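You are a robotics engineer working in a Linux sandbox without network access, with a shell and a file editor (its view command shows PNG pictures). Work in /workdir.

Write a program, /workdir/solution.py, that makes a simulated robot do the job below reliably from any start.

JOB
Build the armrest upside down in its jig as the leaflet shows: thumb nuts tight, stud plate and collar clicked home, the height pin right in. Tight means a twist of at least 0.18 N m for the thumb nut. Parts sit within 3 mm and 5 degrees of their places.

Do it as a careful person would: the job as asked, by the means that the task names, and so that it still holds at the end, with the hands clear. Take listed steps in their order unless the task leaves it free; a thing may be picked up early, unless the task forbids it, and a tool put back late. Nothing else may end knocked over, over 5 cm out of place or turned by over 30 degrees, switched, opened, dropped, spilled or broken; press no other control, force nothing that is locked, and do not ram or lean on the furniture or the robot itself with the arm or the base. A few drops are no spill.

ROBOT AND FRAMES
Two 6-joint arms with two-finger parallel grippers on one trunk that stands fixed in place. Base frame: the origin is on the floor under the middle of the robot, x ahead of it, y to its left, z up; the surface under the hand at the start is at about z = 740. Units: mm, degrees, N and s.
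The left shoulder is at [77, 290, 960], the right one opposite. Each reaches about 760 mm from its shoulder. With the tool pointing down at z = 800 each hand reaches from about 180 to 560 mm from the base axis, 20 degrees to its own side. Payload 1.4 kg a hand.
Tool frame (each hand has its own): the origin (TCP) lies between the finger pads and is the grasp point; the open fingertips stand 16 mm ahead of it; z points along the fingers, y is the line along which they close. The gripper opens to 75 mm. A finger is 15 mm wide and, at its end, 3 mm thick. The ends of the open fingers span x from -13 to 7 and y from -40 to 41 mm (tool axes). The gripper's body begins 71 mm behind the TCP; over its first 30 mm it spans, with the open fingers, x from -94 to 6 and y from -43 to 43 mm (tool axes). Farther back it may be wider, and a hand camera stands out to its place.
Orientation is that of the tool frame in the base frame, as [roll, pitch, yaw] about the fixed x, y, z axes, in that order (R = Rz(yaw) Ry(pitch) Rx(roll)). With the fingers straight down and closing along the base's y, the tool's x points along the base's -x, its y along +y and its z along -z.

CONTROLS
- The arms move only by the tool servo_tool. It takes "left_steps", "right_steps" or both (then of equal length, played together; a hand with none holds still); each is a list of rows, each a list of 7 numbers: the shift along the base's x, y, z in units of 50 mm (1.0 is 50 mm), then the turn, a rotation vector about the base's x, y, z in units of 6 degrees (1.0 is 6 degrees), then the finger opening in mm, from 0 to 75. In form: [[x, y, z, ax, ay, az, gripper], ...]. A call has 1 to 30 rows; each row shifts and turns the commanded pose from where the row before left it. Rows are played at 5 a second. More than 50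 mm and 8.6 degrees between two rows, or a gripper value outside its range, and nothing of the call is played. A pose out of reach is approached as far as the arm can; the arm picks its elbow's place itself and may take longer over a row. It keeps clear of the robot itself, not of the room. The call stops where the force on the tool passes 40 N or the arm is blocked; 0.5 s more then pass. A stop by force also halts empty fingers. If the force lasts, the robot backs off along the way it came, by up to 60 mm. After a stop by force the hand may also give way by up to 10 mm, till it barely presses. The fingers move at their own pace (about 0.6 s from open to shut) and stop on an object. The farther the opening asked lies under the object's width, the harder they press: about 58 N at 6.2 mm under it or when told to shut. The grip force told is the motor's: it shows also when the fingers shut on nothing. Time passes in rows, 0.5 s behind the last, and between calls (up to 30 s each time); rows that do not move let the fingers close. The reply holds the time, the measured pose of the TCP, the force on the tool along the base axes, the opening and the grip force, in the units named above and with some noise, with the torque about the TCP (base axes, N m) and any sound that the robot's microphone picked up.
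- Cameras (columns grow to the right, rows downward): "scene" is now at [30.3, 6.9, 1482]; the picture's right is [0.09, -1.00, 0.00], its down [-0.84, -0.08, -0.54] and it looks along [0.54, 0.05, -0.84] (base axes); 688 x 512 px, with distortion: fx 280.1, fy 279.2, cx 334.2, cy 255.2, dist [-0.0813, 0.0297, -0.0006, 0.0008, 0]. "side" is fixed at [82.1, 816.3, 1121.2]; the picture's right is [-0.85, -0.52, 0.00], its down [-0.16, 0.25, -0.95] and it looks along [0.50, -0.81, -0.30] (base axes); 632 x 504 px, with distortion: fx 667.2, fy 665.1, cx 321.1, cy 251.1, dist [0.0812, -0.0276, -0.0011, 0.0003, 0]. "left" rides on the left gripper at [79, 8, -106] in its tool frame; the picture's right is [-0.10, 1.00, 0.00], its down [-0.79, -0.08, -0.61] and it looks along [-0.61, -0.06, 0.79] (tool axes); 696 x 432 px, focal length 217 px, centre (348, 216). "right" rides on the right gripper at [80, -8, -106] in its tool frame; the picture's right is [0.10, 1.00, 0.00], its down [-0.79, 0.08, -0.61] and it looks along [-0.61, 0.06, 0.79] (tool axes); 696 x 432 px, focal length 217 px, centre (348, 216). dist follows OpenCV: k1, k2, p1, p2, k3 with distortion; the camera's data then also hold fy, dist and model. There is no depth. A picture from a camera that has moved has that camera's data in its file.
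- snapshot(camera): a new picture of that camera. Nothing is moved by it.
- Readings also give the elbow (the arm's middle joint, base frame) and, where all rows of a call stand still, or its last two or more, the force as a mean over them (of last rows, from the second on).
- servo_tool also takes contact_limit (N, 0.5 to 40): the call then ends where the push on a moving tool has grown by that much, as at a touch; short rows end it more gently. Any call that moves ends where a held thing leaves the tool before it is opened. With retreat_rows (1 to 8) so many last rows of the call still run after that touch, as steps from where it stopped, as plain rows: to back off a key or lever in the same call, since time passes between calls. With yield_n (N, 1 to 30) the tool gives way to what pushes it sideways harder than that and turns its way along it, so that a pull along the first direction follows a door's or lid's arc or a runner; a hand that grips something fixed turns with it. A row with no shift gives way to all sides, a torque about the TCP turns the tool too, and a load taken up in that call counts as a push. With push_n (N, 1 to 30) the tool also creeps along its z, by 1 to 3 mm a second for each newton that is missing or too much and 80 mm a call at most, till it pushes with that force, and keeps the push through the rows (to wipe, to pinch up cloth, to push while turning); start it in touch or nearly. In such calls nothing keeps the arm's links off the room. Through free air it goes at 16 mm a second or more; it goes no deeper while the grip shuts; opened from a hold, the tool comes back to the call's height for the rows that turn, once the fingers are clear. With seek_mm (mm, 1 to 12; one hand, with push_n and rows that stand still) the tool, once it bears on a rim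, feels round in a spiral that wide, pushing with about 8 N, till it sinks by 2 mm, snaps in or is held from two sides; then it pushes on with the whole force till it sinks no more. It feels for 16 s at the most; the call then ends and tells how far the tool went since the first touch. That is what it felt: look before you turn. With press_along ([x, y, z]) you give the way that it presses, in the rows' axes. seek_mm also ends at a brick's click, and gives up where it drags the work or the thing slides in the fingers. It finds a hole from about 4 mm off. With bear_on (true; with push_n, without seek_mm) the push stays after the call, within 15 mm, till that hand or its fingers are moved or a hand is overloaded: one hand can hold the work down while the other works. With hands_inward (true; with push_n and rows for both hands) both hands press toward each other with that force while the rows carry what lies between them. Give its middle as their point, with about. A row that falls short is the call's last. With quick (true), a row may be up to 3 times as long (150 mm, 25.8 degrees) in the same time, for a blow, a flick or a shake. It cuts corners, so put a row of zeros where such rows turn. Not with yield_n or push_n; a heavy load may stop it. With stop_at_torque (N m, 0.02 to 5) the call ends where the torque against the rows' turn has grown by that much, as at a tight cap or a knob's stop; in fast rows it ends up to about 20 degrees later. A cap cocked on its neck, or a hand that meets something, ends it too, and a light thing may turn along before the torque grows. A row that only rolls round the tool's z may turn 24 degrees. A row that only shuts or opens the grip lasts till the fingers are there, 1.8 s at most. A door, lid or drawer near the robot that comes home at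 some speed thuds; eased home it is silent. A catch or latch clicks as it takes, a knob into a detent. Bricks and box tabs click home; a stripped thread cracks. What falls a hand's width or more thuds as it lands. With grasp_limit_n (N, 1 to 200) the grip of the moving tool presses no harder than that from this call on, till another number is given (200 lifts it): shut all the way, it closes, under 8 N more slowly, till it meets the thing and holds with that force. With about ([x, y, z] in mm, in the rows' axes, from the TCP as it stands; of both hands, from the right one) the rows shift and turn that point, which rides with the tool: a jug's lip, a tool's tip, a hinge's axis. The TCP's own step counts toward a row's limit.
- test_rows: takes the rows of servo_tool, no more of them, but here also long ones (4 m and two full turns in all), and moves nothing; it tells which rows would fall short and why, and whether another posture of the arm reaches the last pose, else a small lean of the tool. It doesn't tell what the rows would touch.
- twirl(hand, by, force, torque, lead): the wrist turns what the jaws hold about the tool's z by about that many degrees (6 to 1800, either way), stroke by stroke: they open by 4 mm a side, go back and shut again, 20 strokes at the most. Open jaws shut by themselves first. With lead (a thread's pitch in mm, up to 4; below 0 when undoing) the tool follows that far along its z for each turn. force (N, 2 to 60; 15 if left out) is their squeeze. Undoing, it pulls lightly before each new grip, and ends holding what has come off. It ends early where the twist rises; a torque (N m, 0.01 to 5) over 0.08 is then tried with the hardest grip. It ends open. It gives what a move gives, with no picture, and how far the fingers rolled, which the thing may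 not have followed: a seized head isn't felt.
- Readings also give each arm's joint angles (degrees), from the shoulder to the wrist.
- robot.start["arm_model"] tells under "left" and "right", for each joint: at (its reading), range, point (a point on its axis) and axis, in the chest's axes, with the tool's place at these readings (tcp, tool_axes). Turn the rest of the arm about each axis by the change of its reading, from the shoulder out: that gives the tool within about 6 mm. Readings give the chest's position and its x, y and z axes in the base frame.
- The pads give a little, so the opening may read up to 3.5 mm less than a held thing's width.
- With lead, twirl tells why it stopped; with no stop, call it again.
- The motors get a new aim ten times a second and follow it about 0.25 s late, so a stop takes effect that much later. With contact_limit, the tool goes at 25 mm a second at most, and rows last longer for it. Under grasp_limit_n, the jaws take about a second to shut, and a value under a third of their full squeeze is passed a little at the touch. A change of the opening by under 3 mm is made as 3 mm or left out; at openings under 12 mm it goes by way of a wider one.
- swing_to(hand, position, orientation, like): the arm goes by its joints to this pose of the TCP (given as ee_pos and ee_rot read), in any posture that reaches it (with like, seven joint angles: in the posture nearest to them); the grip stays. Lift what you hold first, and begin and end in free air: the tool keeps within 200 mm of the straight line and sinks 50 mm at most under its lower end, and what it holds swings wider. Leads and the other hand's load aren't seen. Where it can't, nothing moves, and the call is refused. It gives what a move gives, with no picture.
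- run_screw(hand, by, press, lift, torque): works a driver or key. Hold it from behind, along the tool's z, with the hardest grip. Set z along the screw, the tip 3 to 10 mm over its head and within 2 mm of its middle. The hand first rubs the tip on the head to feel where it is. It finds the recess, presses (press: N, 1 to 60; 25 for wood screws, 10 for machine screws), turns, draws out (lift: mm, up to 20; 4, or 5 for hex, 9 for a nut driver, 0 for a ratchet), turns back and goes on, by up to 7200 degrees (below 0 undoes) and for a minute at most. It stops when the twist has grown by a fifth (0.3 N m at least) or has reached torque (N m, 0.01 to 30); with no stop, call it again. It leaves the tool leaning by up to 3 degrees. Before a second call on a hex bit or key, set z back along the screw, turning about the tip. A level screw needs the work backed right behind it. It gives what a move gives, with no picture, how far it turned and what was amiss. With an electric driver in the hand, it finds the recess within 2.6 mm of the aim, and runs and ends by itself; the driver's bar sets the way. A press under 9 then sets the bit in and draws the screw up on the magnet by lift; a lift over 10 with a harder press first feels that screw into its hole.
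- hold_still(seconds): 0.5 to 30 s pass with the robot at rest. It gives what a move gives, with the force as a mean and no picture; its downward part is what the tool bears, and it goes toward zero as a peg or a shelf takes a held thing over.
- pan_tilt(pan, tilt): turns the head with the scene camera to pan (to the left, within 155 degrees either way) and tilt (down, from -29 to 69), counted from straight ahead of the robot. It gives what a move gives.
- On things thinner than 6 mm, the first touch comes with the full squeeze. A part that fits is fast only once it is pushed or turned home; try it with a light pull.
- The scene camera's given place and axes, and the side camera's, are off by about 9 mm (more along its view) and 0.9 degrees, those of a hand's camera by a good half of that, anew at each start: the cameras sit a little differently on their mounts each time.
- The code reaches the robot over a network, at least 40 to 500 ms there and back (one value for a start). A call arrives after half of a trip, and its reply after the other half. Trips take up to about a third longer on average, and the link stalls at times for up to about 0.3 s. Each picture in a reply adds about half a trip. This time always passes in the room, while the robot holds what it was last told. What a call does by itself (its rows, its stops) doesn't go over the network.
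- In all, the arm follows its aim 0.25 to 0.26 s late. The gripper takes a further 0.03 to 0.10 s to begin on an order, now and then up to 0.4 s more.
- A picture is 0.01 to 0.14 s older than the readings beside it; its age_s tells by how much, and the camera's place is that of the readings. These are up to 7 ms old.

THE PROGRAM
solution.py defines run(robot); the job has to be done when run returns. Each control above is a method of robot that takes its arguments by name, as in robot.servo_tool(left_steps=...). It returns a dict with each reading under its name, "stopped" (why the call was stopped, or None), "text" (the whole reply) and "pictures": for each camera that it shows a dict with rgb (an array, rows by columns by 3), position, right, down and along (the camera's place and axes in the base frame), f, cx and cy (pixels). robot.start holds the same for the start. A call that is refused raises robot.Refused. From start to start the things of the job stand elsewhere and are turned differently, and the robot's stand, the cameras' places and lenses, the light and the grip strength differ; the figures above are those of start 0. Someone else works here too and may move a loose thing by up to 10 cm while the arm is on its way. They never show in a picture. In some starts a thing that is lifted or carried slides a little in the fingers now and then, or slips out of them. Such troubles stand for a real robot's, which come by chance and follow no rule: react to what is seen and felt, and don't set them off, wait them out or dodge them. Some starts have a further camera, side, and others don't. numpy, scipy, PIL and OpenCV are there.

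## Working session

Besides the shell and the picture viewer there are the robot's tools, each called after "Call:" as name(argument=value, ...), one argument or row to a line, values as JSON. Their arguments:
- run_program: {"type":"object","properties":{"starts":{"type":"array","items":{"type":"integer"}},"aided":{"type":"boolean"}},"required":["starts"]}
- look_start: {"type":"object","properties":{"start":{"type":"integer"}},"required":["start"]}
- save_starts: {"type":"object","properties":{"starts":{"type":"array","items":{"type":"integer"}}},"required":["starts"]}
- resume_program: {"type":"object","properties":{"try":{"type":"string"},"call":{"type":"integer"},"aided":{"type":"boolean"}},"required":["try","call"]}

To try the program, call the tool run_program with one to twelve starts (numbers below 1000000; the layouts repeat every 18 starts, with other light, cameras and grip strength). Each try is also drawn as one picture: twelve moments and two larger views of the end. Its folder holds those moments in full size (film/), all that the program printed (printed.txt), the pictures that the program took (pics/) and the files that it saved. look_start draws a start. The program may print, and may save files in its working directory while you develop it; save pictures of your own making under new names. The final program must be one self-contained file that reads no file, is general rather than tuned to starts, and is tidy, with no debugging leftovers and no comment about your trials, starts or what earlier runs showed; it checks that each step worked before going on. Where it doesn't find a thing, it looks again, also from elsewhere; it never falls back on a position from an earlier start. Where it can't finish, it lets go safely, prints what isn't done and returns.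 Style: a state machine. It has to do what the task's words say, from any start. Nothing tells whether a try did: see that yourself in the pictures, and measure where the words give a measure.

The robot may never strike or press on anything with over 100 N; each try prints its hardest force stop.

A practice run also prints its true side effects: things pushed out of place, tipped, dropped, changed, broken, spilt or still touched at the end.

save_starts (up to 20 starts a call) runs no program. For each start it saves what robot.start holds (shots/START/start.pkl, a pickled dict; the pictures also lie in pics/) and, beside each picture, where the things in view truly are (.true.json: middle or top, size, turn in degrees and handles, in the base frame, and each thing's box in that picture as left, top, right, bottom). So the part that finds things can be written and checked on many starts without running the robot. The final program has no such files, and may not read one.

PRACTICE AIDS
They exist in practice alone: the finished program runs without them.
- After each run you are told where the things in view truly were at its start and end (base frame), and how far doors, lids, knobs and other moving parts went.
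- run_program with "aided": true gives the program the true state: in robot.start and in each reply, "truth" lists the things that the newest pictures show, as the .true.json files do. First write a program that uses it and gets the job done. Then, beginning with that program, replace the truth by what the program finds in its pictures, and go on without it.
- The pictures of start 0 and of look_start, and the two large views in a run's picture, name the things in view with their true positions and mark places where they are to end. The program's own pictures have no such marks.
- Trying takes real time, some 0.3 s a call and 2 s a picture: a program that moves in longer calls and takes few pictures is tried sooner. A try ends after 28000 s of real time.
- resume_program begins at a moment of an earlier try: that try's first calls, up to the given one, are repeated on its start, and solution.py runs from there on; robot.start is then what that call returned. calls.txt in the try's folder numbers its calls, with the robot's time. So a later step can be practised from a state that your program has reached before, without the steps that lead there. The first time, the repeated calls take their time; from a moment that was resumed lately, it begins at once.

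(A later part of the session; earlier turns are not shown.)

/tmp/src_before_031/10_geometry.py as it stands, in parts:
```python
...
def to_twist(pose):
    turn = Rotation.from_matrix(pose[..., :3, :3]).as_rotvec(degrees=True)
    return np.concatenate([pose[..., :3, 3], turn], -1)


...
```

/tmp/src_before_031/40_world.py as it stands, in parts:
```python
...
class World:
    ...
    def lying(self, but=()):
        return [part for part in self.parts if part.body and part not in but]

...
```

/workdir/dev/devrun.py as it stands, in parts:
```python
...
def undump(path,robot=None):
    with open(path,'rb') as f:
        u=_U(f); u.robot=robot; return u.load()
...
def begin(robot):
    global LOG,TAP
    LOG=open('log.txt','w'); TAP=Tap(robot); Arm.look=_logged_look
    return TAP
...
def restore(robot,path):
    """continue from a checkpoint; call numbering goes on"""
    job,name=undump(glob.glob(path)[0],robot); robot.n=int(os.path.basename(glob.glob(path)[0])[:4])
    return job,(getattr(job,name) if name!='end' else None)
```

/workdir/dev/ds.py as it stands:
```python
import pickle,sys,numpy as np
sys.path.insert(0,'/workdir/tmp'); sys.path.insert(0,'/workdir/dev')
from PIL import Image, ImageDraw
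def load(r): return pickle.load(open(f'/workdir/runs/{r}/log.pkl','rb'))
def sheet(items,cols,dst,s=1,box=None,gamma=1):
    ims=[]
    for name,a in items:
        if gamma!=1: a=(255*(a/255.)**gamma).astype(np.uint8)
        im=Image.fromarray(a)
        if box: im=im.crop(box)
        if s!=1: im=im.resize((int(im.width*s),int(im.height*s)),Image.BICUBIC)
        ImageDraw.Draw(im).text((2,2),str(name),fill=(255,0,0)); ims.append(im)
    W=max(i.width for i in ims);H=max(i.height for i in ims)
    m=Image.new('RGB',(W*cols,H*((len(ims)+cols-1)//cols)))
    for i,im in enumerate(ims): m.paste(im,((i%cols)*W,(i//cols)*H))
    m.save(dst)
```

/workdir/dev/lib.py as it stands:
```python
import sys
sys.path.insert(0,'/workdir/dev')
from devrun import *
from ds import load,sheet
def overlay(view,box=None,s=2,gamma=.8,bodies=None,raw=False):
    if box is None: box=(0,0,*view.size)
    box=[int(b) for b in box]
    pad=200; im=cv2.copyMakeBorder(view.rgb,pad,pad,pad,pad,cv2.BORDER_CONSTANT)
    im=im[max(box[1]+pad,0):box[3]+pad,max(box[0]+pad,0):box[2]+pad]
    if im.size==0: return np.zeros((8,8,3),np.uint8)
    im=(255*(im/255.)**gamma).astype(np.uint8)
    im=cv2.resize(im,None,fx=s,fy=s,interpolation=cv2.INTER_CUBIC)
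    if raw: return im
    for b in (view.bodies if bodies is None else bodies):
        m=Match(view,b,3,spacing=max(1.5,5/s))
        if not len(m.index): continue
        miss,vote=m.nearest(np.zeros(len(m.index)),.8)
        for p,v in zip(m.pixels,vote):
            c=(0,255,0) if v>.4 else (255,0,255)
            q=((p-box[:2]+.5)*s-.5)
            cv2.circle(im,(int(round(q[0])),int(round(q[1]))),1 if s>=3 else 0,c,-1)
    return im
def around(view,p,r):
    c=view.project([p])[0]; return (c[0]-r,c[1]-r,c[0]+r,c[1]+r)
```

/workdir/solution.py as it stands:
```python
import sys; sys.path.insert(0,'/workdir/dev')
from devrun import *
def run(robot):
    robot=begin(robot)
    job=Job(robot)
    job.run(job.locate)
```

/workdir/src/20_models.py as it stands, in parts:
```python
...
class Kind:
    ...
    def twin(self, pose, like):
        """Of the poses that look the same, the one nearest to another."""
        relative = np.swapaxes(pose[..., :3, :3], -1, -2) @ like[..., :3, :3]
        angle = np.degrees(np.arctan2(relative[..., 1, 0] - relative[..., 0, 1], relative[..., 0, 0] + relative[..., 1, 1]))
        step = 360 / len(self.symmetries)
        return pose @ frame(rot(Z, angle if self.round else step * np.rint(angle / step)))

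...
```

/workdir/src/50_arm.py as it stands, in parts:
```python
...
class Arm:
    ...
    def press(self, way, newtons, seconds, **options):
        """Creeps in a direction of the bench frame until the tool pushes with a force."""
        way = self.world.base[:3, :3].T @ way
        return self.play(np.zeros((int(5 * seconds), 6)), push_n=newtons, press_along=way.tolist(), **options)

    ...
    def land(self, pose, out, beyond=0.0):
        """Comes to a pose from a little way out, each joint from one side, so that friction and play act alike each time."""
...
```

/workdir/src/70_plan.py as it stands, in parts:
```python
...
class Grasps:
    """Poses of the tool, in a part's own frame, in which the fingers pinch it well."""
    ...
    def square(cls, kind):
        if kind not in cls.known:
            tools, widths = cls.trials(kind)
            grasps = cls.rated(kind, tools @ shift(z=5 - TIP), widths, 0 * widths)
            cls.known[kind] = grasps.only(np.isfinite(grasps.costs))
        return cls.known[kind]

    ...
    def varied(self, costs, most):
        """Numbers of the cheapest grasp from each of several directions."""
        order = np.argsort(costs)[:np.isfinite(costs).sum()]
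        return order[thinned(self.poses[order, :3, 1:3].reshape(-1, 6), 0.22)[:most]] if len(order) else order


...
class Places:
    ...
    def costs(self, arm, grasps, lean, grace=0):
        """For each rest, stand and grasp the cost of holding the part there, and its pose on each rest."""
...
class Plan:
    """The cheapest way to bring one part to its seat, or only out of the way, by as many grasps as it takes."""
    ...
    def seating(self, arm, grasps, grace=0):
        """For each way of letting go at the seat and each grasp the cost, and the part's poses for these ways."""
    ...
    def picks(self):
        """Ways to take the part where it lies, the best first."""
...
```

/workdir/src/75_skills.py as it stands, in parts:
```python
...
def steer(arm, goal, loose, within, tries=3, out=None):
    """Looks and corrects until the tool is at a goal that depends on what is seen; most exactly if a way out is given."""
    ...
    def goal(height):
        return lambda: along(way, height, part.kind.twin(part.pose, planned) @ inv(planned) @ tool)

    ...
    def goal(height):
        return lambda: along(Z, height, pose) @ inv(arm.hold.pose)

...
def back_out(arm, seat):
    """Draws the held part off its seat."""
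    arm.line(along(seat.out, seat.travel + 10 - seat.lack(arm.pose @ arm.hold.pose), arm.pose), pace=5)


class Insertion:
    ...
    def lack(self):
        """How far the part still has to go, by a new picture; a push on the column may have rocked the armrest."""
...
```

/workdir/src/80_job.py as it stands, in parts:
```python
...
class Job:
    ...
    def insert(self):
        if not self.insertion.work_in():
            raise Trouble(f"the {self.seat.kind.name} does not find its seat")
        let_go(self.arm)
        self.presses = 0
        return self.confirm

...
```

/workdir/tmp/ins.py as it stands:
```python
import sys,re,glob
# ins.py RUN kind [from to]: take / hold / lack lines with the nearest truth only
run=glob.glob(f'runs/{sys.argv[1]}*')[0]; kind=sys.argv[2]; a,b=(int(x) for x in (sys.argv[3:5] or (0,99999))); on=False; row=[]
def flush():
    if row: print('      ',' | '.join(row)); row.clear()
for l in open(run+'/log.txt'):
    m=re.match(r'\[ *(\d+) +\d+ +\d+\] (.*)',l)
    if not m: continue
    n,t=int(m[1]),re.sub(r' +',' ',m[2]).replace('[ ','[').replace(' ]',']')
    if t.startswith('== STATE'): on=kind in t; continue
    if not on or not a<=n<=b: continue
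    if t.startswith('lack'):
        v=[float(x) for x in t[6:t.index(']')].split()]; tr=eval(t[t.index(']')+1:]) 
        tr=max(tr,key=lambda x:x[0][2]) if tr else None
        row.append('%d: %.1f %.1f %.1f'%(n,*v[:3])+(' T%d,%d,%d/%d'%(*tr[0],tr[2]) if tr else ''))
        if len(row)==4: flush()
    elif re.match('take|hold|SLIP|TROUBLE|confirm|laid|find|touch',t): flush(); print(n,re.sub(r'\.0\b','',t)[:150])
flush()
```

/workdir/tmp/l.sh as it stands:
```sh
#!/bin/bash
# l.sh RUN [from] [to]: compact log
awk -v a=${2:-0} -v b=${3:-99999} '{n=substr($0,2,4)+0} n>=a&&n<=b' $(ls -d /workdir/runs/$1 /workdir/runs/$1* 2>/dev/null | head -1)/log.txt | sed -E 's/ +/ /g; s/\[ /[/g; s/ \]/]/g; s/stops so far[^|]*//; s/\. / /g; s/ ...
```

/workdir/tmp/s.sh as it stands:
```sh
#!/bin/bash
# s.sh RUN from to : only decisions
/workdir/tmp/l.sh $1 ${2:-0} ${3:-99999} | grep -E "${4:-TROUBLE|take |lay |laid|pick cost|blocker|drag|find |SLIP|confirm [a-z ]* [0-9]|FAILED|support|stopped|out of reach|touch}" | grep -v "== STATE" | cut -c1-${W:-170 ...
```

```bash
cd /workdir; cat > tmp/drift.py <<'E'
import sys; sys.path.insert(0,'/workdir/dev')
from lib import *
import glob,os
run=sys.argv[1]
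last=None
for f in sorted(glob.glob(f'/workdir/runs/{run}/cp/*.pkl')):
    try: job,name=undump(f)
    except Exception as e: print(f,e); continue
    out=[]
    for s in job.seats[:4]:
        if s.part and s.part.body: out.append(to_twist(inv(s.nominal)@s.kind.twin(s.part.pose,s.nominal))[[0,1,5]])
    if not out: continue
    o=np.round(np.concatenate(out),1)
    if last is None or len(last)!=len(o) or np.abs(o-last).max()>0.25:
        print(os.path.basename(f)[:-4].ljust(14),job.seat.kind.name if job.seat else '',*np.round(out,1)); last=o
E
for r in 20 18 12; do echo $r; timeout 250 python tmp/drift.py 032_start$r; done
```

```text
20
0106_choose    arm pad [ 0.9 -0.   0.2]
0123_insert    stud plate [ 1.1 -0.5  0.3]
0147_confirm   stud plate [ 2.6 -0.6  0.2]
0160_choose    stud plate [ 2.6 -0.6  0.2] [ 2.5 -0.3  0.3]
0211_choose    glide strip [ 2.6 -0.5  0.2] [ 2.5 -0.4  0.2] [ 3.  -0.8  0.4]
0228_insert    arm column [-0.5 -0.8  0.2] [-0.2 -1.6  0.9] [-0.1 -1.1  0.5]
0246_confirm   arm column [-0.8 -1.   0.2] [-0.4 -2.4  1. ] [-0.4 -1.2  0.4]
0247_choose    arm column [-0.8 -1.   0.2] [-0.4 -2.4  1. ] [-0.4 -1.2  0.4] [-0.7 -1.1  1.1]
0280_insert    spacer [-1.3 -1.1  0.3] [-1.  -2.4  1. ] [-0.9 -1.3  0.5] [-1.2 -1.1  1.1]
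0336_recover   spacer [-1.5 -1.5  0.2] [-0.9 -3.2  1.8] [-1.1 -1.6  0.4] [-1.4 -1.4  1. ]
0366_insert    spacer [-1.4 -1.2 -0.1] [-0.9 -3.2  1.6] [-1.  -1.4  0.1] [-1.3 -1.1  0.8]
0377_confirm   spacer [-1.4 -1.  -0.3] [-0.9 -3.3  1.2] [-1.  -1.  -0.1] [-1.3 -0.8  0.6]
0395_insert    spacer [-1.2 -1.3  0.1] [-0.6 -3.6  1.5] [-0.8 -1.3  0.3] [-1.1 -1.1  0.9]
0451_recover   spacer [-0.8 -1.4  0.1] [-0.2 -4.   1.4] [-0.3 -1.4  0.3] [-0.7 -1.2  0.9]
0563_insert    spacer [-0.7 -1.5  0.1] [-0.1 -3.7  1.4] [-0.3 -1.5  0.3] [-0.6 -1.2  1. ]
0698_confirm   spacer [-0.4 -1.5 -0. ] [ 0.1 -3.8  0.9] [ 0.1 -1.5  0.2] [-0.3 -1.2  0.8]
0717_insert    spacer [-0.5 -1.2 -0.3] [ 0.  -3.5  0.6] [-0.  -1.2 -0.1] [-0.4 -0.9  0.5]
0750_confirm   spacer [-0.2 -1.3 -0.7] [ 0.3 -3.5  0.2] [ 0.2 -1.2 -0.5] [-0.1 -0.9  0.1]
18
0080_choose    arm pad [ 0.8 -0.4  0.3]
0150_choose    stud plate [ 0.6 -0.3  0.3] [ 0.1 -0.1  0.2]
0180_confirm   glide strip [ 0.6 -0.6 -0. ] [ 0.1 -0.4 -0.1]
0181_choose    glide strip [ 0.6 -0.6 -0. ] [ 0.1 -0.4 -0.1] [ 0.1 -0.8  0.3]
0196_insert    arm column [ 0.  -1.1  0.1] [-0.2 -0.8  0.1] [-0.5 -1.3  0.4]
0207_choose    arm column [-0.  -1.3  0.1] [-0.2 -1.   0.1] [-0.6 -1.4  0.4] [ 0.3 -1.4  0.5]
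0285_insert    spacer [ 0.  -1.7 -0. ] [-0.1 -1.   0.1] [-0.5 -1.9  0.3] [ 0.3 -1.8  0.4]
0317_insert    thumb nut [-0.3 -1.8 -0. ] [-0.1 -1.   0.1] [-0.8 -2.   0.3] [ 0.  -1.9  0.4]
0553_confirm   thumb nut [-0.5 -1.1 -0.7] [-0.8 -0.8 -0.8] [-0.9 -1.3 -0.4] [-0.1 -1.3 -0.3]
0592_insert    thumb nut [-0.5 -0.4 -0.2] [-0.8 -0.1 -0.1] [-0.9 -0.6  0.1] [-0.1 -0.5  0.2]
0836_confirm   thumb nut [ 1.7  0.1 -0.6] [ 3.2  1.2 -0.8] [ 1.1 -0.3 -0.3] [ 2.  -0.3 -0.2]
0853_insert    slide liner [ 1.6  0.1 -0.6] [ 3.2  1.2 -0.7] [ 1.1 -0.3 -0.2] [ 1.7 -0.1 -0.1]
0917_recover   slide liner [ 1.5  0.3 -0.1] [ 3.   1.5 -0.2] [ 0.9 -0.1  0.3] [ 1.4 -0.   0.2]
0946_insert    slide liner [0.7 0.2 0.1] [ 2.2  1.3 -0.1] [ 0.2 -0.2  0.4] [ 1.2 -0.3  0.5]
1012_recover   slide liner [-0.1 -0.1  0.3] [1.5 1.  0.1] [-0.5 -0.5  0.6] [ 1.4 -0.4  0.8]
1104_recover   slide liner [ 0.  -0.4  0.5] [1.6 0.7 0.3] [-0.4 -0.9  0.8] [ 1.7 -0.9  0.8]
1198_recover   slide liner [-0.  -0.5  0.5] [1.5 0.5 0.4] [-0.6 -1.   0.9] [ 1.4 -1.2  0.8]
1375_recover   slide liner [-0.1 -0.6  0.6] [1.5 0.5 0.4] [-0.6 -1.1  0.9] [ 1.2 -1.1  1.1]
1461_give_up   slide liner [-0.1 -0.5  0.6] [1.4 0.5 0.4] [-0.7 -1.1  0.9] [ 0.8 -1.1  1. ]
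12
0124_choose    arm pad [ 1.  -0.2 -0.3]
0160_choose    stud plate [ 0.9 -0.3 -0.3] [ 0.2 -0.4 -0.1]
0210_insert    glide strip [ 0.5 -0.4 -0.3] [ 0.1 -0.6 -0.2]
0226_confirm   glide strip [-0.2 -0.3 -0.3] [-0.1 -0.6 -0.3]
0227_choose    glide strip [-0.2 -0.3 -0.3] [-0.1 -0.6 -0.3] [-0.7 -0.3 -0.2]
0243_insert    arm column [-0.3 -1.  -0. ] [-0.2 -1.1 -0.1] [-0.9 -1.   0.1]
0255_confirm   arm column [-0.4 -1.3 -0. ] [-0.2 -1.1 -0.2] [-1.  -1.3  0.1]
0256_choose    arm column [-0.4 -1.3 -0. ] [-0.2 -1.1 -0.2] [-1.  -1.3  0.1] [-0.6 -1.6 -0.1]
0272_insert    spacer [-0.9 -1.4  0. ] [-0.7 -1.2 -0.2] [-1.5 -1.3  0.2] [-1.1 -1.7 -0.1]
0313_confirm   spacer [-1.4 -1.6  0.1] [-1.  -1.1 -0.2] [-2.  -1.5  0.2] [-1.6 -1.9 -0. ]
0548_insert    spacer [-1.4 -1.4  0.3] [-0.9 -1.1  0.3] [-1.9 -1.3  0.5] [-1.5 -1.7  0.2]
0614_recover   spacer [-1.1 -1.2  0.3] [-0.6 -1.2  0.4] [-1.6 -0.9  0.4] [-1.2 -1.3  0.2]
0705_recover   spacer [-1.4 -1.5  0.3] [-0.8 -0.7  0.3] [-2.  -1.1  0.5] [-1.6 -1.3  0.2]
0732_insert    spacer [-1.3 -1.3  0.4] [-0.8 -0.7  0.3] [-1.9 -0.8  0.6] [-1.5 -1.1  0.3]
0794_recover   spacer [-1.2 -1.1  0.3] [-1.  -1.  -0.2] [-1.8 -0.7  0.5] [-1.4 -1.   0.2]
0822_insert    spacer [-1.2 -1.3  0.3] [-1.  -1.   0.1] [-1.8 -0.9  0.4] [-1.4 -1.2  0.2]
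0869_confirm   spacer [-0.9 -1.5  0.2] [-0.8 -1.   0.3] [-1.5 -1.   0.3] [-1.1 -1.3  0.1]
0942_confirm   spacer [-1.2 -1.2  0.2] [-1.  -0.7  0.2] [-1.7 -0.7  0.4] [-1.3 -1.   0.1]
```

```bash
cd /workdir; grep -rl "seek_mm" --include=*.py --include=*.md . 2>/dev/null | head; grep -l "seek_mm" runs/*/log.txt 2>/dev/null | head; ls runs old tmp | tr '\n' ' ' | cut -c1-3000
```

```text
old: 00_head.py 10_geometry.py 15_kinematics.py 30_vision.py  runs: 002_start17 004_start0 005_start0 006_start0 006_start15 006_start2 007_start0 007_start2 007_start4 008_start0 008_start17 009_start1 009_start2 009_start3 009_start4 009_start5 009_start6 009_start7 009_start8 010_start10 010_start11 010_start12 010_start13 010_start14 010_start15 010_start16 010_start9 011_start14 027_start1 027_start13 028_start1 029_start1 030_start1 031_start1 032_start12 032_start17 032_start18 032_start20 032_start24 032_start26  tmp: 007_start2.pkl 007_start4.pkl a.png b.png boot0.pkl boot1.pkl boot10.pkl boot11.pkl boot12.pkl boot13.pkl boot14.pkl boot15.pkl boot16.pkl boot17.pkl boot2.pkl boot3.pkl boot4.pkl boot5.pkl boot6.pkl boot7.pkl boot8.pkl boot9.pkl c.py c0.png c1.png c10.png c14.png c2.png c3.png c5.png c7.png colours.pkl column.png crop.py drift.py f.py found0.pkl found1.pkl found10.pkl found11.pkl found12.pkl found13.pkl found14.pkl found15.pkl found16.pkl found17.pkl found2.pkl found3.pkl found4.pkl found5.pkl found6.pkl found7.pkl found8.pkl found9.pkl full.py g1.py g2.py g3.py g4.py g5.py gn.pkl h1.py h2.py ins.py j.py k.sh k1.py k2.py l.sh lay.py map.py mont.py n1.py o1.txt o2.txt p.py pad.png pairs.pkl plan_g.py plate.png q.py r1.py r2.py r3.py s.sh side0.png side1.png side2.png sp.py state.pkl stiff.py stiff2.py sv.py t1.py t10.py t11.py t12.py t13.py t2.py t3.py t4.py t5.py t6.py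 t7.py t8.py t9.py v.py v1.py 
```

```bash
cd /workdir; python tmp/ins.py 032_start17 strip | head -40; python tmp/ins.py 032_start12 spacer | head -50
```

```text
126 take glide strip grasp [-68.19 0.82 14.07 6.55 135.88 -3.99] skew 5.9992823631092245
141 hold [0.48 -0.48 0.35 -3.76 -0.08 -3.71] bias [0.17 0.17 0.12 0.09 -0.08 0.11] False
       150: 6.3 -3.2 35.6 T474,-249,827/2 | 156: 4.4 -2.6 34.8 T472,-250,826/2 | 162: 3.1 -2.2 34.1 T471,-251,825/1 | 168: 7.4 -2.5 35.3 T475,-248,827/2
       174: 6.2 -4.8 35.2 T475,-251,826/2 | 180: 5.5 -0.6 35.4 T472,-248,826/2 | 186: -2.2 -1.0 33.3 T467,-254,824/1 | 192: 6.0 -2.5 35.1 T474,-249,827/2
       198: 5.6 -1.1 34.9 T473,-248,827/2
199 TROUBLE the glide strip does not find its seat 
201 TROUBLE no place to lay the glide strip down 
201 TROUBLE no place to lay the glide strip down 
201 TROUBLE no place to lay the glide strip down 
201 TROUBLE no place to lay the glide strip down 
201 TROUBLE no place to lay the glide strip down 
201 TROUBLE no place to lay the glide strip down 
201 TROUBLE no place to lay the glide strip down 
201 TROUBLE no place to lay the glide strip down 
201 TROUBLE no place to lay the glide strip down 
201 TROUBLE no place to lay the glide strip down 
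201 TROUBLE no place to lay the glide strip down 
201 TROUBLE no place to lay the glide strip down 
256 take spacer grasp [-7.07 0. 18.43 0. 140. 0.] skew 0
267 hold [-0.1 -0.02 2.38 0.04 -0.43 -0.04] bias [0.01 -0.06 0.06 0.03 0.02 0.] False
       279: -1.4 -3.9 18.1 T513,113,824/1 | 285: 0.0 -0.6 17.1 T510,115,823/0
291 SLIP 0.6209652408834034 [0.05 0.1 0.75 2.4 0.39 0.01]
       291: -0.4 0.2 17.6 T509,114,823/0 | 297: 1.1 -0.5 17.4 T510,116,823/3 | 303: -1.0 -1.4 18.0 T511,114,824/5 | 309: 1.0 0.9 13.9 T508,116,819/5
       311: 0.3 0.3 1.5 T509,115,807/5
314 confirm spacer 0.45 [0.15 0.79 0.91 0.04 -0.23 0.] [([627, -181, 752], -68, 0), ([508, 115, 806], -23, 0)]
316 confirm spacer 0.43 [0.01 0.34 0.98 0.08 -0.14 0.] [([627, -181, 752], -68, 0), ([508, 115, 806], -23, 0)]
316 TROUBLE the spacer is not where it was 
329 find spacer 0 None
368 find spacer 3.3 [25.73 -237.03 4.91 8.75 56.05 14.36]
404 find spacer 0 None
404 touch right [118.4 -231.38 34.21 55.82 143.14 3.22] 1.6024251166502612
430 find spacer 11.8 [61.05 -244.26 7.97 0.01 -0.04 61.76]
430 find spacer 0 None
465 find spacer 0 None
504 find spacer 0 None
505 take spacer grasp [1.91 0. 18.83 179.32 0. -15.69] skew 0
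519 hold [0.58 -0.23 1.08 0.05 0.06 -0.01] bias [0.01 0.01 -0.01 0.01 -0.01 -0.] False
532 laid 0.69 [-162.14 -27.44 0. 0. 0. -99.7] [([347, 24, 744], 148, 0), ([508, 115, 806], -23, 0)]
533 take spacer grasp [-0. 0. 18. 0. 180. 0.] skew 0
544 hold [-0.27 0.25 1.19 -0.01 0.22 0.] bias [0.02 -0.04 0.08 0.12 0.07 -0.] False
       553: -0.1 -0.5 13.6 T509,115,820/1
555 SLIP 0.615890918529507 [-0.27 0.4 0.36 0.34 0.21 0.]
       555: 0.2 -0.1 8.5 T508,115,814/1 | 561: 0.4 0.5 12.0 T507,115,818/1 | 563: -0.1 -0.5 8.5 T508,115,814/1 | 569: 0.6 0.8 13.9 T507,115,820/1
       571: 0.4 0.7 8.5 T508,115,814/1 | 577: -0.1 -0.8 13.1 T509,115,819/0 | 579: -0.3 -0.8 8.4 T509,115,814/1 | 585: -0.8 0.6 17.1 T508,114,823/0
       591: 0.9 0.1 13.0 T508,116,819/1 | 593: 0.7 -0.1 8.4 T508,116,814/1 | 599: -2.0 -1.7 18.3 T510,113,824/1 | 605: 1.9 -2.0 18.2 T510,117,824/1
       611: -0.2 0.9 12.7 T507,115,819/1 | 613: -0.3 0.9 8.3 T508,115,814/0
614 TROUBLE the spacer does not find its seat 
624 laid 0.69 [-160.21 375.01 0. 0. 0. -160.45] [([348, 425, 744], 75, 0), ([508, 115, 806], -22, 0)]
624 take spacer grasp [-0. 0. 18. 0. 180. 0.] skew 0
639 hold [0.4 -0.26 0.1 -0.04 0.12 -0.] bias [0.03 -0.04 -0.05 -0.07 -0.28 0.] False
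       648: 0.3 -0.2 14.1 T509,115,821/0
650 SLIP 1.2394724706481255 [-0.25 -0.23 1.89 0.34 2.47 0.02]
       650: 0.5 0.1 8.8 T509,115,814/1
654 SLIP 1.2505613036729677 [0.86 -0.17 -0.6 -0.09 -0.44 -0.]
       656: -0.7 0.8 12.6 T508,114,818/2
658 SLIP 2.8532160320989037 [-1.62 0.25 1.84 0.54 2.47 -0.01]
       658: 1.4 0.5 10.0 T508,115,814/2
662 SLIP 2.3145347342102354 [1.61 -0.43 -1.14 -0.21 -0.78 -0.]
       664: -0.2 -1.5 18.2 T510,114,824/4
670 SLIP 0.8476122071847811 [-0.55 0.15 0.43 0.11 0.38 0.]
       670: 0.7 1.3 14.1 T508,115,819/3
672 SLIP 3.4411695809028395 [-1.94 0.55 2.08 0.92 2.97 0.01]
       672: 2.6 0.2 11.3 T508,115,815/4
676 SLIP 0.7744734419304132 [0.51 -0.15 -0.35 -0.06 -0.19 0.]
678 SLIP 1.3212364873562532 [-0.85 0.25 0.65 0.15 0.5 -0.]
       678: -1.4 0.4 21.6 T508,111,825/7
682 SLIP 1.366374922746674 [0.95 -0.22 -0.56 -0.04 -0.18 -0.]
684 SLIP 1.8110208523914502 [-1.23 0.3 0.85 0.18 0.66 0.]
```

```bash
cd /workdir; ls runs/032_start17/cp | tr '\n' ' '; echo; ls runs/032_start12/cp | head -32 | tr '\n' ' '; cat > tmp/seek.py <<'E'
import sys; sys.path.insert(0,'/workdir/dev')
from devrun import *
def run(robot):
    robot=begin(robot)
    job,state=restore(robot,CP)
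    ins=job.insertion; arm=ins.arm; seat=ins.seat
    for off in OFFS:
        try:
            hover=ins.goal(seat.travel+3.5,(off[0],off[1],0))
            arm.land(hover(),seat.out); steer(arm,hover,seat.guides,0.9,1,seat.out)
            arm.land(hover(),seat.out,beyond=4.5)
            a=ins.lack()
            t=robot.t
            arm.press(-seat.out,8,1,seek_mm=off[2])
            txt=[l for l in arm.reply['text'].split('\n') if l and not l.startswith(('left_','right_','chest','head','time'))]
            b=ins.lack()
            print(off,round(a,1),round(b,1),to_twist(inv(seat.pose)@seat.kind.twin(ins.seen,seat.pose))[:2],round(robot.t-t,1),txt[0][:260])
            back_out(arm,seat)
        except Exception as e:
            print(off,e); 
E
(cat tmp/seek.py; echo "CP='/workdir/runs/032_start12/cp/0272_insert*'; OFFS=[(3,0,5),(0,3,5),(-3,0,5),(0,-3,5),(3,3,7),(-3,3,7),(2,0,3),(0,0,3)]") > solution.py
```

```text
0015_search.pkl 0054_choose.pkl 0054_pick.pkl 0068_deliver.pkl 0070_insert.pkl 0097_confirm.pkl 0098_choose.pkl 0098_pick.pkl 0111_deliver.pkl 0113_insert.pkl 0125_confirm.pkl 0126_choose.pkl 0126_pick.pkl 0143_deliver.pkl 0145_insert.pkl 0199_recover.pkl 0201_give_up.pkl 0201_lay.pkl 0201_recover.pkl 0205_end.pkl 
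0015_search.pkl 0095_choose.pkl 0095_pick.pkl 0109_deliver.pkl 0111_insert.pkl 0123_confirm.pkl 0124_choose.pkl 0124_pick.pkl 0139_deliver.pkl 0141_insert.pkl 0159_confirm.pkl 0160_choose.pkl 0160_pick.pkl 0176_recover.pkl 0177_choose.pkl 0177_search.pkl 0191_choose.pkl 0191_pick.pkl 0207_deliver.pkl 0210_insert.pkl 0226_confirm.pkl 0227_choose.pkl 0227_pick.pkl 0241_deliver.pkl 0243_insert.pkl 0255_confirm.pkl 0256_choose.pkl 0256_pick.pkl 0269_deliver.pkl 0272_insert.pkl 0313_confirm.pkl 0316_recover.pkl 
```

Call:
resume_program(
  try="032_start12",
  call=272,
  aided=true,
)

```text
start 12: the program ran to its end; ended at 730 s after 64 calls; force stops 0; side effects: ar spacer2 is still touched; picture: runs/033_start12/film.png
truly, at the start (base frame, mm): arm pad middle [287.0, 6.0, 753.0], turned 36.0 degrees; glide strip middle [608.0, 325.0, 760.0], turned -91.0 degrees; arm column middle [524.0, 329.0, 796.0], turned -100.0 degrees; spacer middle [627.0, -181.0, 752.0], turned -68.0 degrees; slide liner middle [551.0, -160.0, 768.0], turned -8.0 degrees; spacer middle [494.0, -162.0, 752.0], turned -26.0 degrees; slide liner middle [430.0, -222.0, 768.0], turned -8.0 degrees; seat bracket middle [639.0, -302.0, 764.0], turned -172.0 degrees; height pin middle [593.0, -225.0, 770.0], turned -90.0 degrees; stud plate middle [447.0, 320.0, 772.0], turned -89.0 degrees; thumb nut middle [494.0, -213.0, 760.0], turned 91.0 degrees; thumb nut middle [413.0, -325.0, 760.0], turned -90.0 degrees; column collar middle [506.0, -313.0, 759.0], turned 95.0 degrees
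truly, at the end (base frame, mm): arm pad middle [509.0, 49.0, 765.0], turned 90.0 degrees; glide strip middle [509.0, 48.0, 792.0], turned 90.0 degrees; arm column middle [509.0, 48.0, 844.0], turned -90.0 degrees; spacer middle [627.0, -181.0, 752.0], turned -68.0 degrees; slide liner middle [551.0, -160.0, 768.0], turned -8.0 degrees; spacer middle [510.0, 114.0, 830.0], turned -23.0 degrees; slide liner middle [430.0, -222.0, 768.0], turned -8.0 degrees; seat bracket middle [639.0, -302.0, 764.0], turned -172.0 degrees; height pin middle [593.0, -225.0, 770.0], turned -90.0 degrees; stud plate middle [509.0, 49.0, 796.0], turned -90.0 degrees; thumb nut middle [494.0, -213.0, 760.0], turned 91.0 degrees; thumb nut middle [413.0, -325.0, 760.0], turned -90.0 degrees; column collar middle [506.0, -313.0, 759.0], turned 95.0 degrees; leaflet middle [802.0, 142.0, 873.0], turned -90.0 degrees; spring guide middle [543.0, 550.0, 756.0], turned -90.0 degrees
(3, 0, 5) 18.0 18.6 [-2.17 -7.38] 17.9 left joints allow a turn about the tool's z of: [90.0, -140.0]
(0, 3, 5) 18.0 1.1 [ 0.28 -0.16] 9.8 left joints allow a turn about the tool's z of: [90.0, -140.0]
(-3, 0, 5) 18.3 1.4 [0.04 0.61] 4.2 left joints allow a turn about the tool's z of: [90.0, -140.0]
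(0, -3, 5) 18.6 18.6 [-4.38 -3.97] 17.9 left joints allow a turn about the tool's z of: [90.0, -140.0]
(3, 3, 7) 18.8 18.7 [ 2.06 -8.58] 17.8 left joints allow a turn about the tool's z of: [90.0, -140.0]
(-3, 3, 7) 19.1 1.3 [ 0.21 -0.44] 3.8 left joints allow a turn about the tool's z of: [90.0, -140.0]
(2, 0, 3) 17.8 16.5 [-0.25 -0.84] 17.7 left joints allow a turn about the tool's z of: [90.0, -140.0]
(0, 0, 3) 17.1 1.5 [-0.05 -0.19] 3.8 left joints allow a turn about the tool's z of: [90.0, -140.0]
```

```bash
cd /workdir; grep seek_mm runs/033_start12/log.txt | sed -E 's/ +/ /g' | sed -E 's/.*(seek_mm.: [0-9]+).*gap/\1/' | cut -c1-330; grep -v "^left_\|^right_\|^chest\|^head\|^time\|^#" runs/033_start12/raw.txt | sort | uniq -c | sort -rn | head -14 | cut -c1-300
```

```text
seek_mm': 5 19.1 59.8 the left tool went since the first touch: [0.7, -1.0, -0.6]
seek_mm': 5 19.1 60.3 the left tool went since the first touch: [-1.1, -0.2, -16.3] | stopped in row 5 (left hand): it sank and bears again, or is held from two sides; the commanded pose is now the measured one
seek_mm': 5 19.1 60.6 the left tool went since the first touch: [-0.2, 0.6, -15.8] | stopped in row 5 (left hand): it sank and bears again, or is held from two sides; the commanded pose is now the measured one
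seek_mm': 5 19.1 59.8 the left tool went since the first touch: [2.7, -0.7, -0.4]
seek_mm': 7 19.1 59.9 the left tool went since the first touch: [4.4, -0.5, -0.3]
seek_mm': 7 19.1 60.0 the left tool went since the first touch: [1.8, -2.0, -17.8] | stopped in row 5 (left hand): it sank and bears again, or is held from two sides; the commanded pose is now the measured one
seek_mm': 3 19.1 60.0 the left tool went since the first touch: [-0.6, 0.0, -1.1]
seek_mm': 3 19.1 59.9 the left tool went since the first touch: [-0.3, 0.7, -15.1] | stopped in row 5 (left hand): it sank and bears again, or is held from two sides; the commanded pose is now the measured one
     40 left joints allow a turn about the tool's z of: [90.0, -140.0]
     24 taken
      4 stopped in row 5 (left hand): it sank and bears again, or is held from two sides; the commanded pose is now the measured one
      1 the left tool went since the first touch: [4.4, -0.5, -0.3]
      1 the left tool went since the first touch: [2.7, -0.7, -0.4]
      1 the left tool went since the first touch: [1.8, -2.0, -17.8]
      1 the left tool went since the first touch: [0.7, -1.0, -0.6]
      1 the left tool went since the first touch: [-1.1, -0.2, -16.3]
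      1 the left tool went since the first touch: [-0.6, 0.0, -1.1]
      1 the left tool went since the first touch: [-0.3, 0.7, -15.1]
      1 the left tool went since the first touch: [-0.2, 0.6, -15.8]
```

```bash
cd /workdir; rm -rf runs/033_start12 runs/027_* runs/028_* runs/029_* runs/030_*; grep -n "blocked" runs/032_start*/log.txt | sed -E 's/ +/ /g' | cut -c1-330; ls runs/032_start26/cp | tail -50 | head -20 | tr '\n' ' '; cat > tmp/t14.py <<'E'
import sys; sys.path.insert(0,'/workdir/dev')
from lib import *
import glob
job,name=undump(glob.glob(sys.argv[1])[0])
seat=job.seat; print(seat.kind.name, to_twist(job.world.base))
for part in [p for p in job.world.lying() if p.kind is seat.kind and not p.seated]:
    plan=Plan(job.world,job.arms,part,seat); every=Grasps.square(part.kind)
    print('part',to_twist(part.pose))
    for arm in job.arms:
        c=plan.seating(arm,every)[0]; s=c.min(0)+every.costs
        for k in every.varied(s,6): print(' ',arm.side,round(s[k],1),round(every.costs[k],1),c[:,k],to_twist(every.poses[k]))
    ps=plan.picks()
    for p in ps[:3]: print(' pick',round(p.cost,1),p.arm.side,to_twist(p.grasp.poses[0]),plan.seating(p.arm,p.grasp)[0].ravel())
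    if plan.values is not None: print(' values',plan.values.min(1), plan.places.stands[::18,:2,3].tolist())
E
timeout 200 python tmp/t14.py 'runs/032_start26/cp/1002_pick*'
```

```text
runs/032_start18/log.txt:875:[ 569 1056 130] servo r 11 [-11.96 -11.66 -4.35 -2.48 3.4 -0.64] g 34.0 -> [458.4 -91. 774.5] F [-6. 1.6 9.8] T [ 0.52 -0.48 0.38] gap 34.2 0.1 the right forearm leant on something, up to 26 N | stops so far: 1 | stopped in row 11 (right hand): the arm was blocked (forearm on something outside); the 
runs/032_start18/log.txt:876:[ 569 1056 130] TROUBLE the right hand was stopped: stopped in row 11 (right hand): the arm was blocked (forearm on something outside); the commanded pose is now the measured one 
1025_pick.pkl 1041_deliver.pkl 1041_lay.pkl 1051_choose.pkl 1051_pick.pkl 1064_deliver.pkl 1064_lay.pkl 1073_choose.pkl 1073_pick.pkl 1089_deliver.pkl 1089_lay.pkl 1099_choose.pkl 1099_pick.pkl 1112_deliver.pkl 1112_lay.pkl 1121_choose.pkl 1121_pick.pkl 1134_deliver.pkl 1134_lay.pkl 1144_choose.pkl slide liner [-542.85   -4.   -740.     -0.     -0.     -0.37]
part [ -34.93 -232.05    8.      0.      0.     80.45]
  left 3.3 0.6 [2.77 3.16] [  21.07    0.     41.43   -0.   -140.     -0.  ]
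  left 3.6 0.5 [3.1  3.46] [ 18.53   0.    38.5  155.88   0.   -90.  ]
  left 4.0 0.5 [3.5  3.89] [  22.43    0.     40.07   -0.   -130.     -0.  ]
  left 5.3 0.5 [4.79 5.19] [  19.83    0.     34.91  137.89    0.   -115.7 ]
  left 5.6 1.0 [4.58 4.97] [  32.53    0.     38.5    -0.   -120.     -0.  ]
  left 6.1 0.5 [5.67 5.62] [  20.      0.     38.    127.28    0.   -127.28]
  right 4.3 0.5 [3.88 4.27] [ 12.66   0.    36.76   0.   110.     0.  ]
  right 5.3 0.5 [4.84 5.24] [ 12.17   0.    34.91   0.   100.     0.  ]
  right 6.5 0.6 [5.83 5.87] [ 3.  0. 38.  0. 90.  0.]
 pick 10.1 right [  7.09   0.    43.83   0.   170.     0.  ] [inf inf]
 pick 10.3 right [ 14.     9.91  43.83 122.05 122.05 -10.68] [inf inf]
 pick 10.4 right [ 10.24   0.    43.34   0.   160.     0.  ] [inf inf]
 values [ 4.71 15.77  5.32  6.54 14.76   inf] [[-160.0, 315.0], [-160.0, -345.0], [-160.0, 180.0], [-175.0, 75.0], [-190.0, -255.0], [-220.0, -420.0], [-70.0, 255.0]]
part [ -31.56 -284.75    7.94    0.01   -0.69  117.  ]
  left 3.3 0.6 [2.77 3.16] [  21.07    0.     41.43   -0.   -140.     -0.  ]
  left 3.6 0.5 [3.1  3.46] [ 18.53   0.    38.5  155.88   0.   -90.  ]
  left 4.0 0.5 [3.5  3.89] [  22.43    0.     40.07   -0.   -130.     -0.  ]
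  left 5.3 0.5 [4.79 5.19] [  19.83    0.     34.91  137.89    0.   -115.7 ]
  left 5.6 1.0 [4.58 4.97] [  32.53    0.     38.5    -0.   -120.     -0.  ]
  left 6.1 0.5 [5.67 5.62] [  20.      0.     38.    127.28    0.   -127.28]
  right 4.3 0.5 [3.88 4.27] [ 12.66   0.    36.76   0.   110.     0.  ]
  right 5.3 0.5 [4.84 5.24] [ 12.17   0.    34.91   0.   100.     0.  ]
  right 6.5 0.6 [5.83 5.87] [ 3.  0. 38.  0. 90.  0.]
 pick 10.0 right [ 20.91   0.    43.83 179.32   0.   -15.69] [inf inf]
 pick 10.0 right [ 19.   0.  44. 180.   0.  -0.] [inf inf]
 pick 10.3 right [ 17.76   0.    43.34 177.27   0.   -31.26] [inf inf]
 values [ 4.71 15.66  5.29  6.54 14.78   inf] [[-160.0, 315.0], [-160.0, 210.0], [-160.0, -300.0], [-160.0, -420.0], [-175.0, 120.0], [-220.0, 30.0], [-220.0, -225.0]]
```

```bash
cd /workdir; for r in 12 18 20 24 26; do echo == $r; W=150 tmp/s.sh 032_start$r 0 99999 "TROUBLE.*not where|support|find " | head -24; done
```

```text
== 12
[54 101 12] find arm column 24.9 [15.95 278.79 8.16 -0.39 -0.18 80.27]
[54 101 14] find arm pad 31.1 [-221.16 -44.64 0.94 -0.81 -0.2 36.35]
[54 101 17] find stud plate 30.0 [-60.83 270.51 8.22 -0.01 0.07 90.68]
[54 101 19] find glide strip 0 None
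[54 101 20] find thumb nut 15.8 [-95.02 -375.32 8.02 -0.04 -0.01 18.45]
[54 101 21] find thumb nut 14.1 [-13.31 -262.65 8.14 -0.04 -0.02 -4.94]
[54 101 23] find height pin 13.6 [109.9 -274.43 30.34 106.12 -35.67 -105.21]
[54 101 26] find slide liner 21.6 [29.54 -208 8.04 -0.13 -0.11 -7.56]
[54 101 28] find slide liner 20.2 [-92.05 -269.78 8.01 0 -0.15 -7.29]
[54 101 30] find column collar 26.0 [-1.98 -363.23 8.16 0.2 0.1 95.34]
[54 101 39] find seat bracket 26.1 [83.18 -290.34 27.4 60.75 76.38 -67.64]
[54 101 40] find spacer 13.6 [-14.07 -211.57 7.75 0.03 -0.08 -150.59]
[54 101 41] find spacer 13.5 [119.15 -230.67 7.95 -0.1 -0.01 100.61]
[95 222 55] find glide strip 30.9 [100.38 274.94 16.23 -0.95 -1.13 89.02]
[191 395 72] find glide strip 25.8 [99.21 275.11 16.32 -0.52 -0.71 86.45]
[263 526 92] support spacer 216 0.48
[316 627 101] TROUBLE the spacer is not where it was 
[329 654 106] find spacer 0 None
[368 754 123] find spacer 3.3 [25.73 -237.03 4.91 8.75 56.05 14.36]
[404 845 139] find spacer 0 None
[430 916 150] find spacer 11.8 [61.05 -244.26 7.97 0.01 -0.04 61.76]
[430 916 151] find spacer 0 None
[465 1002 165] find spacer 0 None
[504 1104 181] find spacer 0 None
== 18
[53 107 13] find arm column 36.5 [9.29 301.21 8.41 -0.04 -0.19 60.96]
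[53 107 16] find arm pad 49.2 [107.52 25.45 0.24 0.35 0.21 73.56]
[53 107 19] find stud plate 33.1 [-66.87 305.53 27.25 -71.27 -66.3 66.06]
[53 107 22] find glide strip 33.2 [100.25 275.22 16.53 -0.23 -0.56 89.03]
[53 107 23] find thumb nut 16.5 [-94.99 -375.25 8.21 0.07 -0.05 -173.15]
[53 107 25] find thumb nut 16.0 [-55.08 -185.69 20.9 -79.97 47.9 45.32]
[53 107 26] find height pin 13.6 [109.84 -274.31 30.53 -116.09 -22.69 114.97]
[53 107 29] find slide liner 24.5 [26.83 -219.68 8.04 -0.07 -0.15 -26.09]
[53 107 31] find slide liner 22.5 [-123.48 -121.3 40.15 -172.48 51.08 0.01]
[53 107 33] find column collar 22.7 [-43.01 -327.9 8.24 0.19 -0.08 91.07]
[53 107 43] find seat bracket 29.9 [103.14 -424.53 26.88 -7.44 -89.69 -7.44]
[53 107 44] find spacer 17.0 [112 -218.47 7.76 -0.1 -0.02 15.68]
[53 107 45] find spacer 11.0 [74.49 -318.25 8.05 0 -0.05 -123.09]
[105 217 61] TROUBLE the stud plate is not where it was 
[120 246 64] find stud plate 24.4 [-235.46 359.9 0.62 0.2 -0.24 58.88]
[562 1043 129] support thumb nut 229 0.46
[917 1669 155] TROUBLE the slide liner does not find its seat 
[1012 1837 167] TROUBLE the slide liner does not find its seat 
[1104 1998 177] TROUBLE the slide liner does not find its seat 
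[1198 2161 186] TROUBLE the slide liner does not find its seat 
[1289 2317 196] TROUBLE the slide liner does not find its seat 
[1375 2466 205] TROUBLE the slide liner does not find its seat 
[1461 2614 214] TROUBLE the slide liner does not find its seat 
== 20
[52 88 12] find arm column 38.3 [-6.23 277.82 8.31 -0.17 -0.2 87.27]
[52 88 15] find arm pad 42.0 [-205.14 -113.93 0.74 -0.13 -0.01 48.64]
[52 88 18] find stud plate 30.1 [-69.69 272.31 8.29 -0.14 0 -93.24]
[52 88 20] find glide strip 36.4 [100.35 274.9 16.24 -0.67 -0.77 89.05]
[52 88 22] find thumb nut 18.4 [-95.24 -315.21 8.1 -0.01 -0.07 -170.19]
[52 88 24] find thumb nut 17.7 [-95.32 -375.28 8.12 -0.06 -0.07 -176.49]
[52 88 25] find height pin 13.2 [109.72 -274.59 30.61 124.48 -7.55 -123.54]
[52 88 28] find slide liner 23.9 [-0.29 -216.8 8.18 -0.04 0.11 142.31]
[52 88 30] find slide liner 22.7 [98.01 -218.89 8.16 -0.09 -0.18 77.51]
[52 88 32] find column collar 27.6 [-37.35 -282.86 8.15 0.06 -0.03 66.21]
[52 88 42] find seat bracket 26.1 [-17.5 -41.96 16.16 -44.75 54.1 -90.25]
[52 88 44] find spacer 17.3 [39.93 -221.55 8.03 -0.06 -0.07 31.23]
[52 88 45] find spacer 15.2 [22.77 -288.01 7.87 -0.03 -0.05 30.18]
[251 446 75] TROUBLE the column collar is not where it was 
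[264 474 79] find column collar 25.3 [-37.79 -354.27 8.33 -0.01 0.03 67.84]
[336 603 90] TROUBLE the spacer does not find its seat 
[451 792 112] TROUBLE the spacer does not find its seat 
[533 931 127] TROUBLE the spacer does not find its seat 
[617 1072 142] TROUBLE the spacer does not find its seat 
[632 1091 148] TROUBLE the spacer is not where it was 
[644 1108 152] find spacer 11.7 [-144.85 -209.5 -0.14 0.02 0.03 -167.76]
[753 1278 169] TROUBLE the spacer is not where it was 
[765 1302 175] find spacer 0 None
[801 1386 193] find spacer 0 None
== 24
[52 115 11] find arm column 36.7 [33.17 303.36 8.15 -0.14 -0.17 96.47]
[52 115 13] find arm pad 37.2 [-193.87 -1.57 0.6 -0.28 0.34 -137.08]
[52 115 16] find stud plate 29.8 [-117.04 232.26 26.62 -64.84 75.49 -75.47]
[52 115 19] find glide strip 36.4 [100.35 275.01 16.15 -0.56 -0.59 89.1]
[52 115 21] find thumb nut 18.5 [-95.15 -375.14 8.18 -0 0.04 102.65]
[52 115 22] find thumb nut 17.8 [-95.08 -314.99 8.15 -0.06 0.04 166.81]
[52 115 24] find height pin 16.7 [109.86 -274.37 29.89 126.36 -1.17 -126.85]
[52 115 26] find slide liner 24.7 [-66.68 -179.77 8.08 -0.22 -0.2 -140.75]
[52 115 28] find slide liner 21.4 [-1.59 -229.11 7.99 -0.03 -0.14 77.07]
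[52 115 30] find column collar 26.2 [-6.46 -288.9 8.13 0.07 0.01 85.62]
[52 115 40] find seat bracket 32.6 [61.01 -239.13 27.28 -22.31 87.21 12.89]
[52 115 41] find spacer 12.7 [-75.39 -255.02 8 -0 -0 -175.78]
[52 115 42] find spacer 17.0 [60.51 -219.59 7.78 -0.11 -0.02 94.29]
[105 255 57] TROUBLE the stud plate is not where it was 
[122 296 61] find stud plate 29.5 [-249.33 -236.51 0.04 0.02 -0.05 19.5]
[203 462 74] find glide strip 29.8 [48.7 273.9 8.5 0.17 -0.08 95.47]
[1124 2220 174] TROUBLE the slide liner does not find its seat 
[1135 2239 175] TROUBLE the slide liner is not where it was 
[1152 2280 180] find slide liner 26.5 [-145.44 204.32 22.51 82.05 47.48 -95.53]
[1230 2451 188] TROUBLE the slide liner does not find its seat 
== 26
[53 108 11] find arm column 37.6 [15.46 249.19 8.14 -0.01 -0.06 71.19]
[53 108 14] find arm pad 33.9 [144.42 -21.66 0.39 0.15 0.19 74.91]
[53 108 17] find stud plate 31.5 [-96.51 330.09 27.16 -67.59 71 -71.52]
[53 108 19] find glide strip 29.6 [100.37 275.04 16.34 0.86 -0.89 -90.92]
[53 108 21] find thumb nut 15.4 [-94.75 -315.07 8.11 -0.03 0.01 135.37]
[53 108 22] find thumb nut 13.8 [-94.91 -375.3 7.96 -0.04 -0.01 177.46]
[53 108 24] find height pin 11.6 [109.85 -274.19 30.79 105.91 -36.56 -103.91]
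[53 108 26] find slide liner 20.6 [-34.87 -232.04 8.06 -0.08 -0.13 80.45]
[53 108 29] find slide liner 20.5 [-30.99 -282.1 8.08 0.09 0.12 116.92]
[53 108 31] find column collar 23.8 [-29.08 -353.02 8.2 0.18 -0.01 82.78]
[53 108 40] find seat bracket 28.8 [-93.16 -180.24 28.58 -42.88 -86.87 -40.02]
[53 108 42] find spacer 16.6 [-82.94 -218.89 7.9 -0 -0.09 -30.13]
[53 108 43] find spacer 13.7 [17.24 -270.61 7.92 -0.04 -0.02 175.86]
[78 195 50] find arm pad 44.6 [116.03 -35.31 0.41 0.07 0.34 71.57]
[105 260 57] find arm pad 46.7 [104.7 -25.66 0.1 0.21 0.11 77.63]
[133 308 63] TROUBLE the arm pad is not where it was 
[147 339 67] find arm pad 42.7 [-239 278.66 0.64 -0.12 0.04 -59.3]
[183 412 77] TROUBLE the glide strip is not where it was 
[198 439 81] find glide strip 19.8 [100.46 274.74 15.93 0.14 0.08 88.92]
[265 564 96] support arm column 1350 0.45
[267 567 97] support arm column 1481 0.37
[269 570 97] support arm column 1480 0.4
[273 576 97] support arm column 1417 0.42
[275 579 97] support arm column 1417 0.4
```

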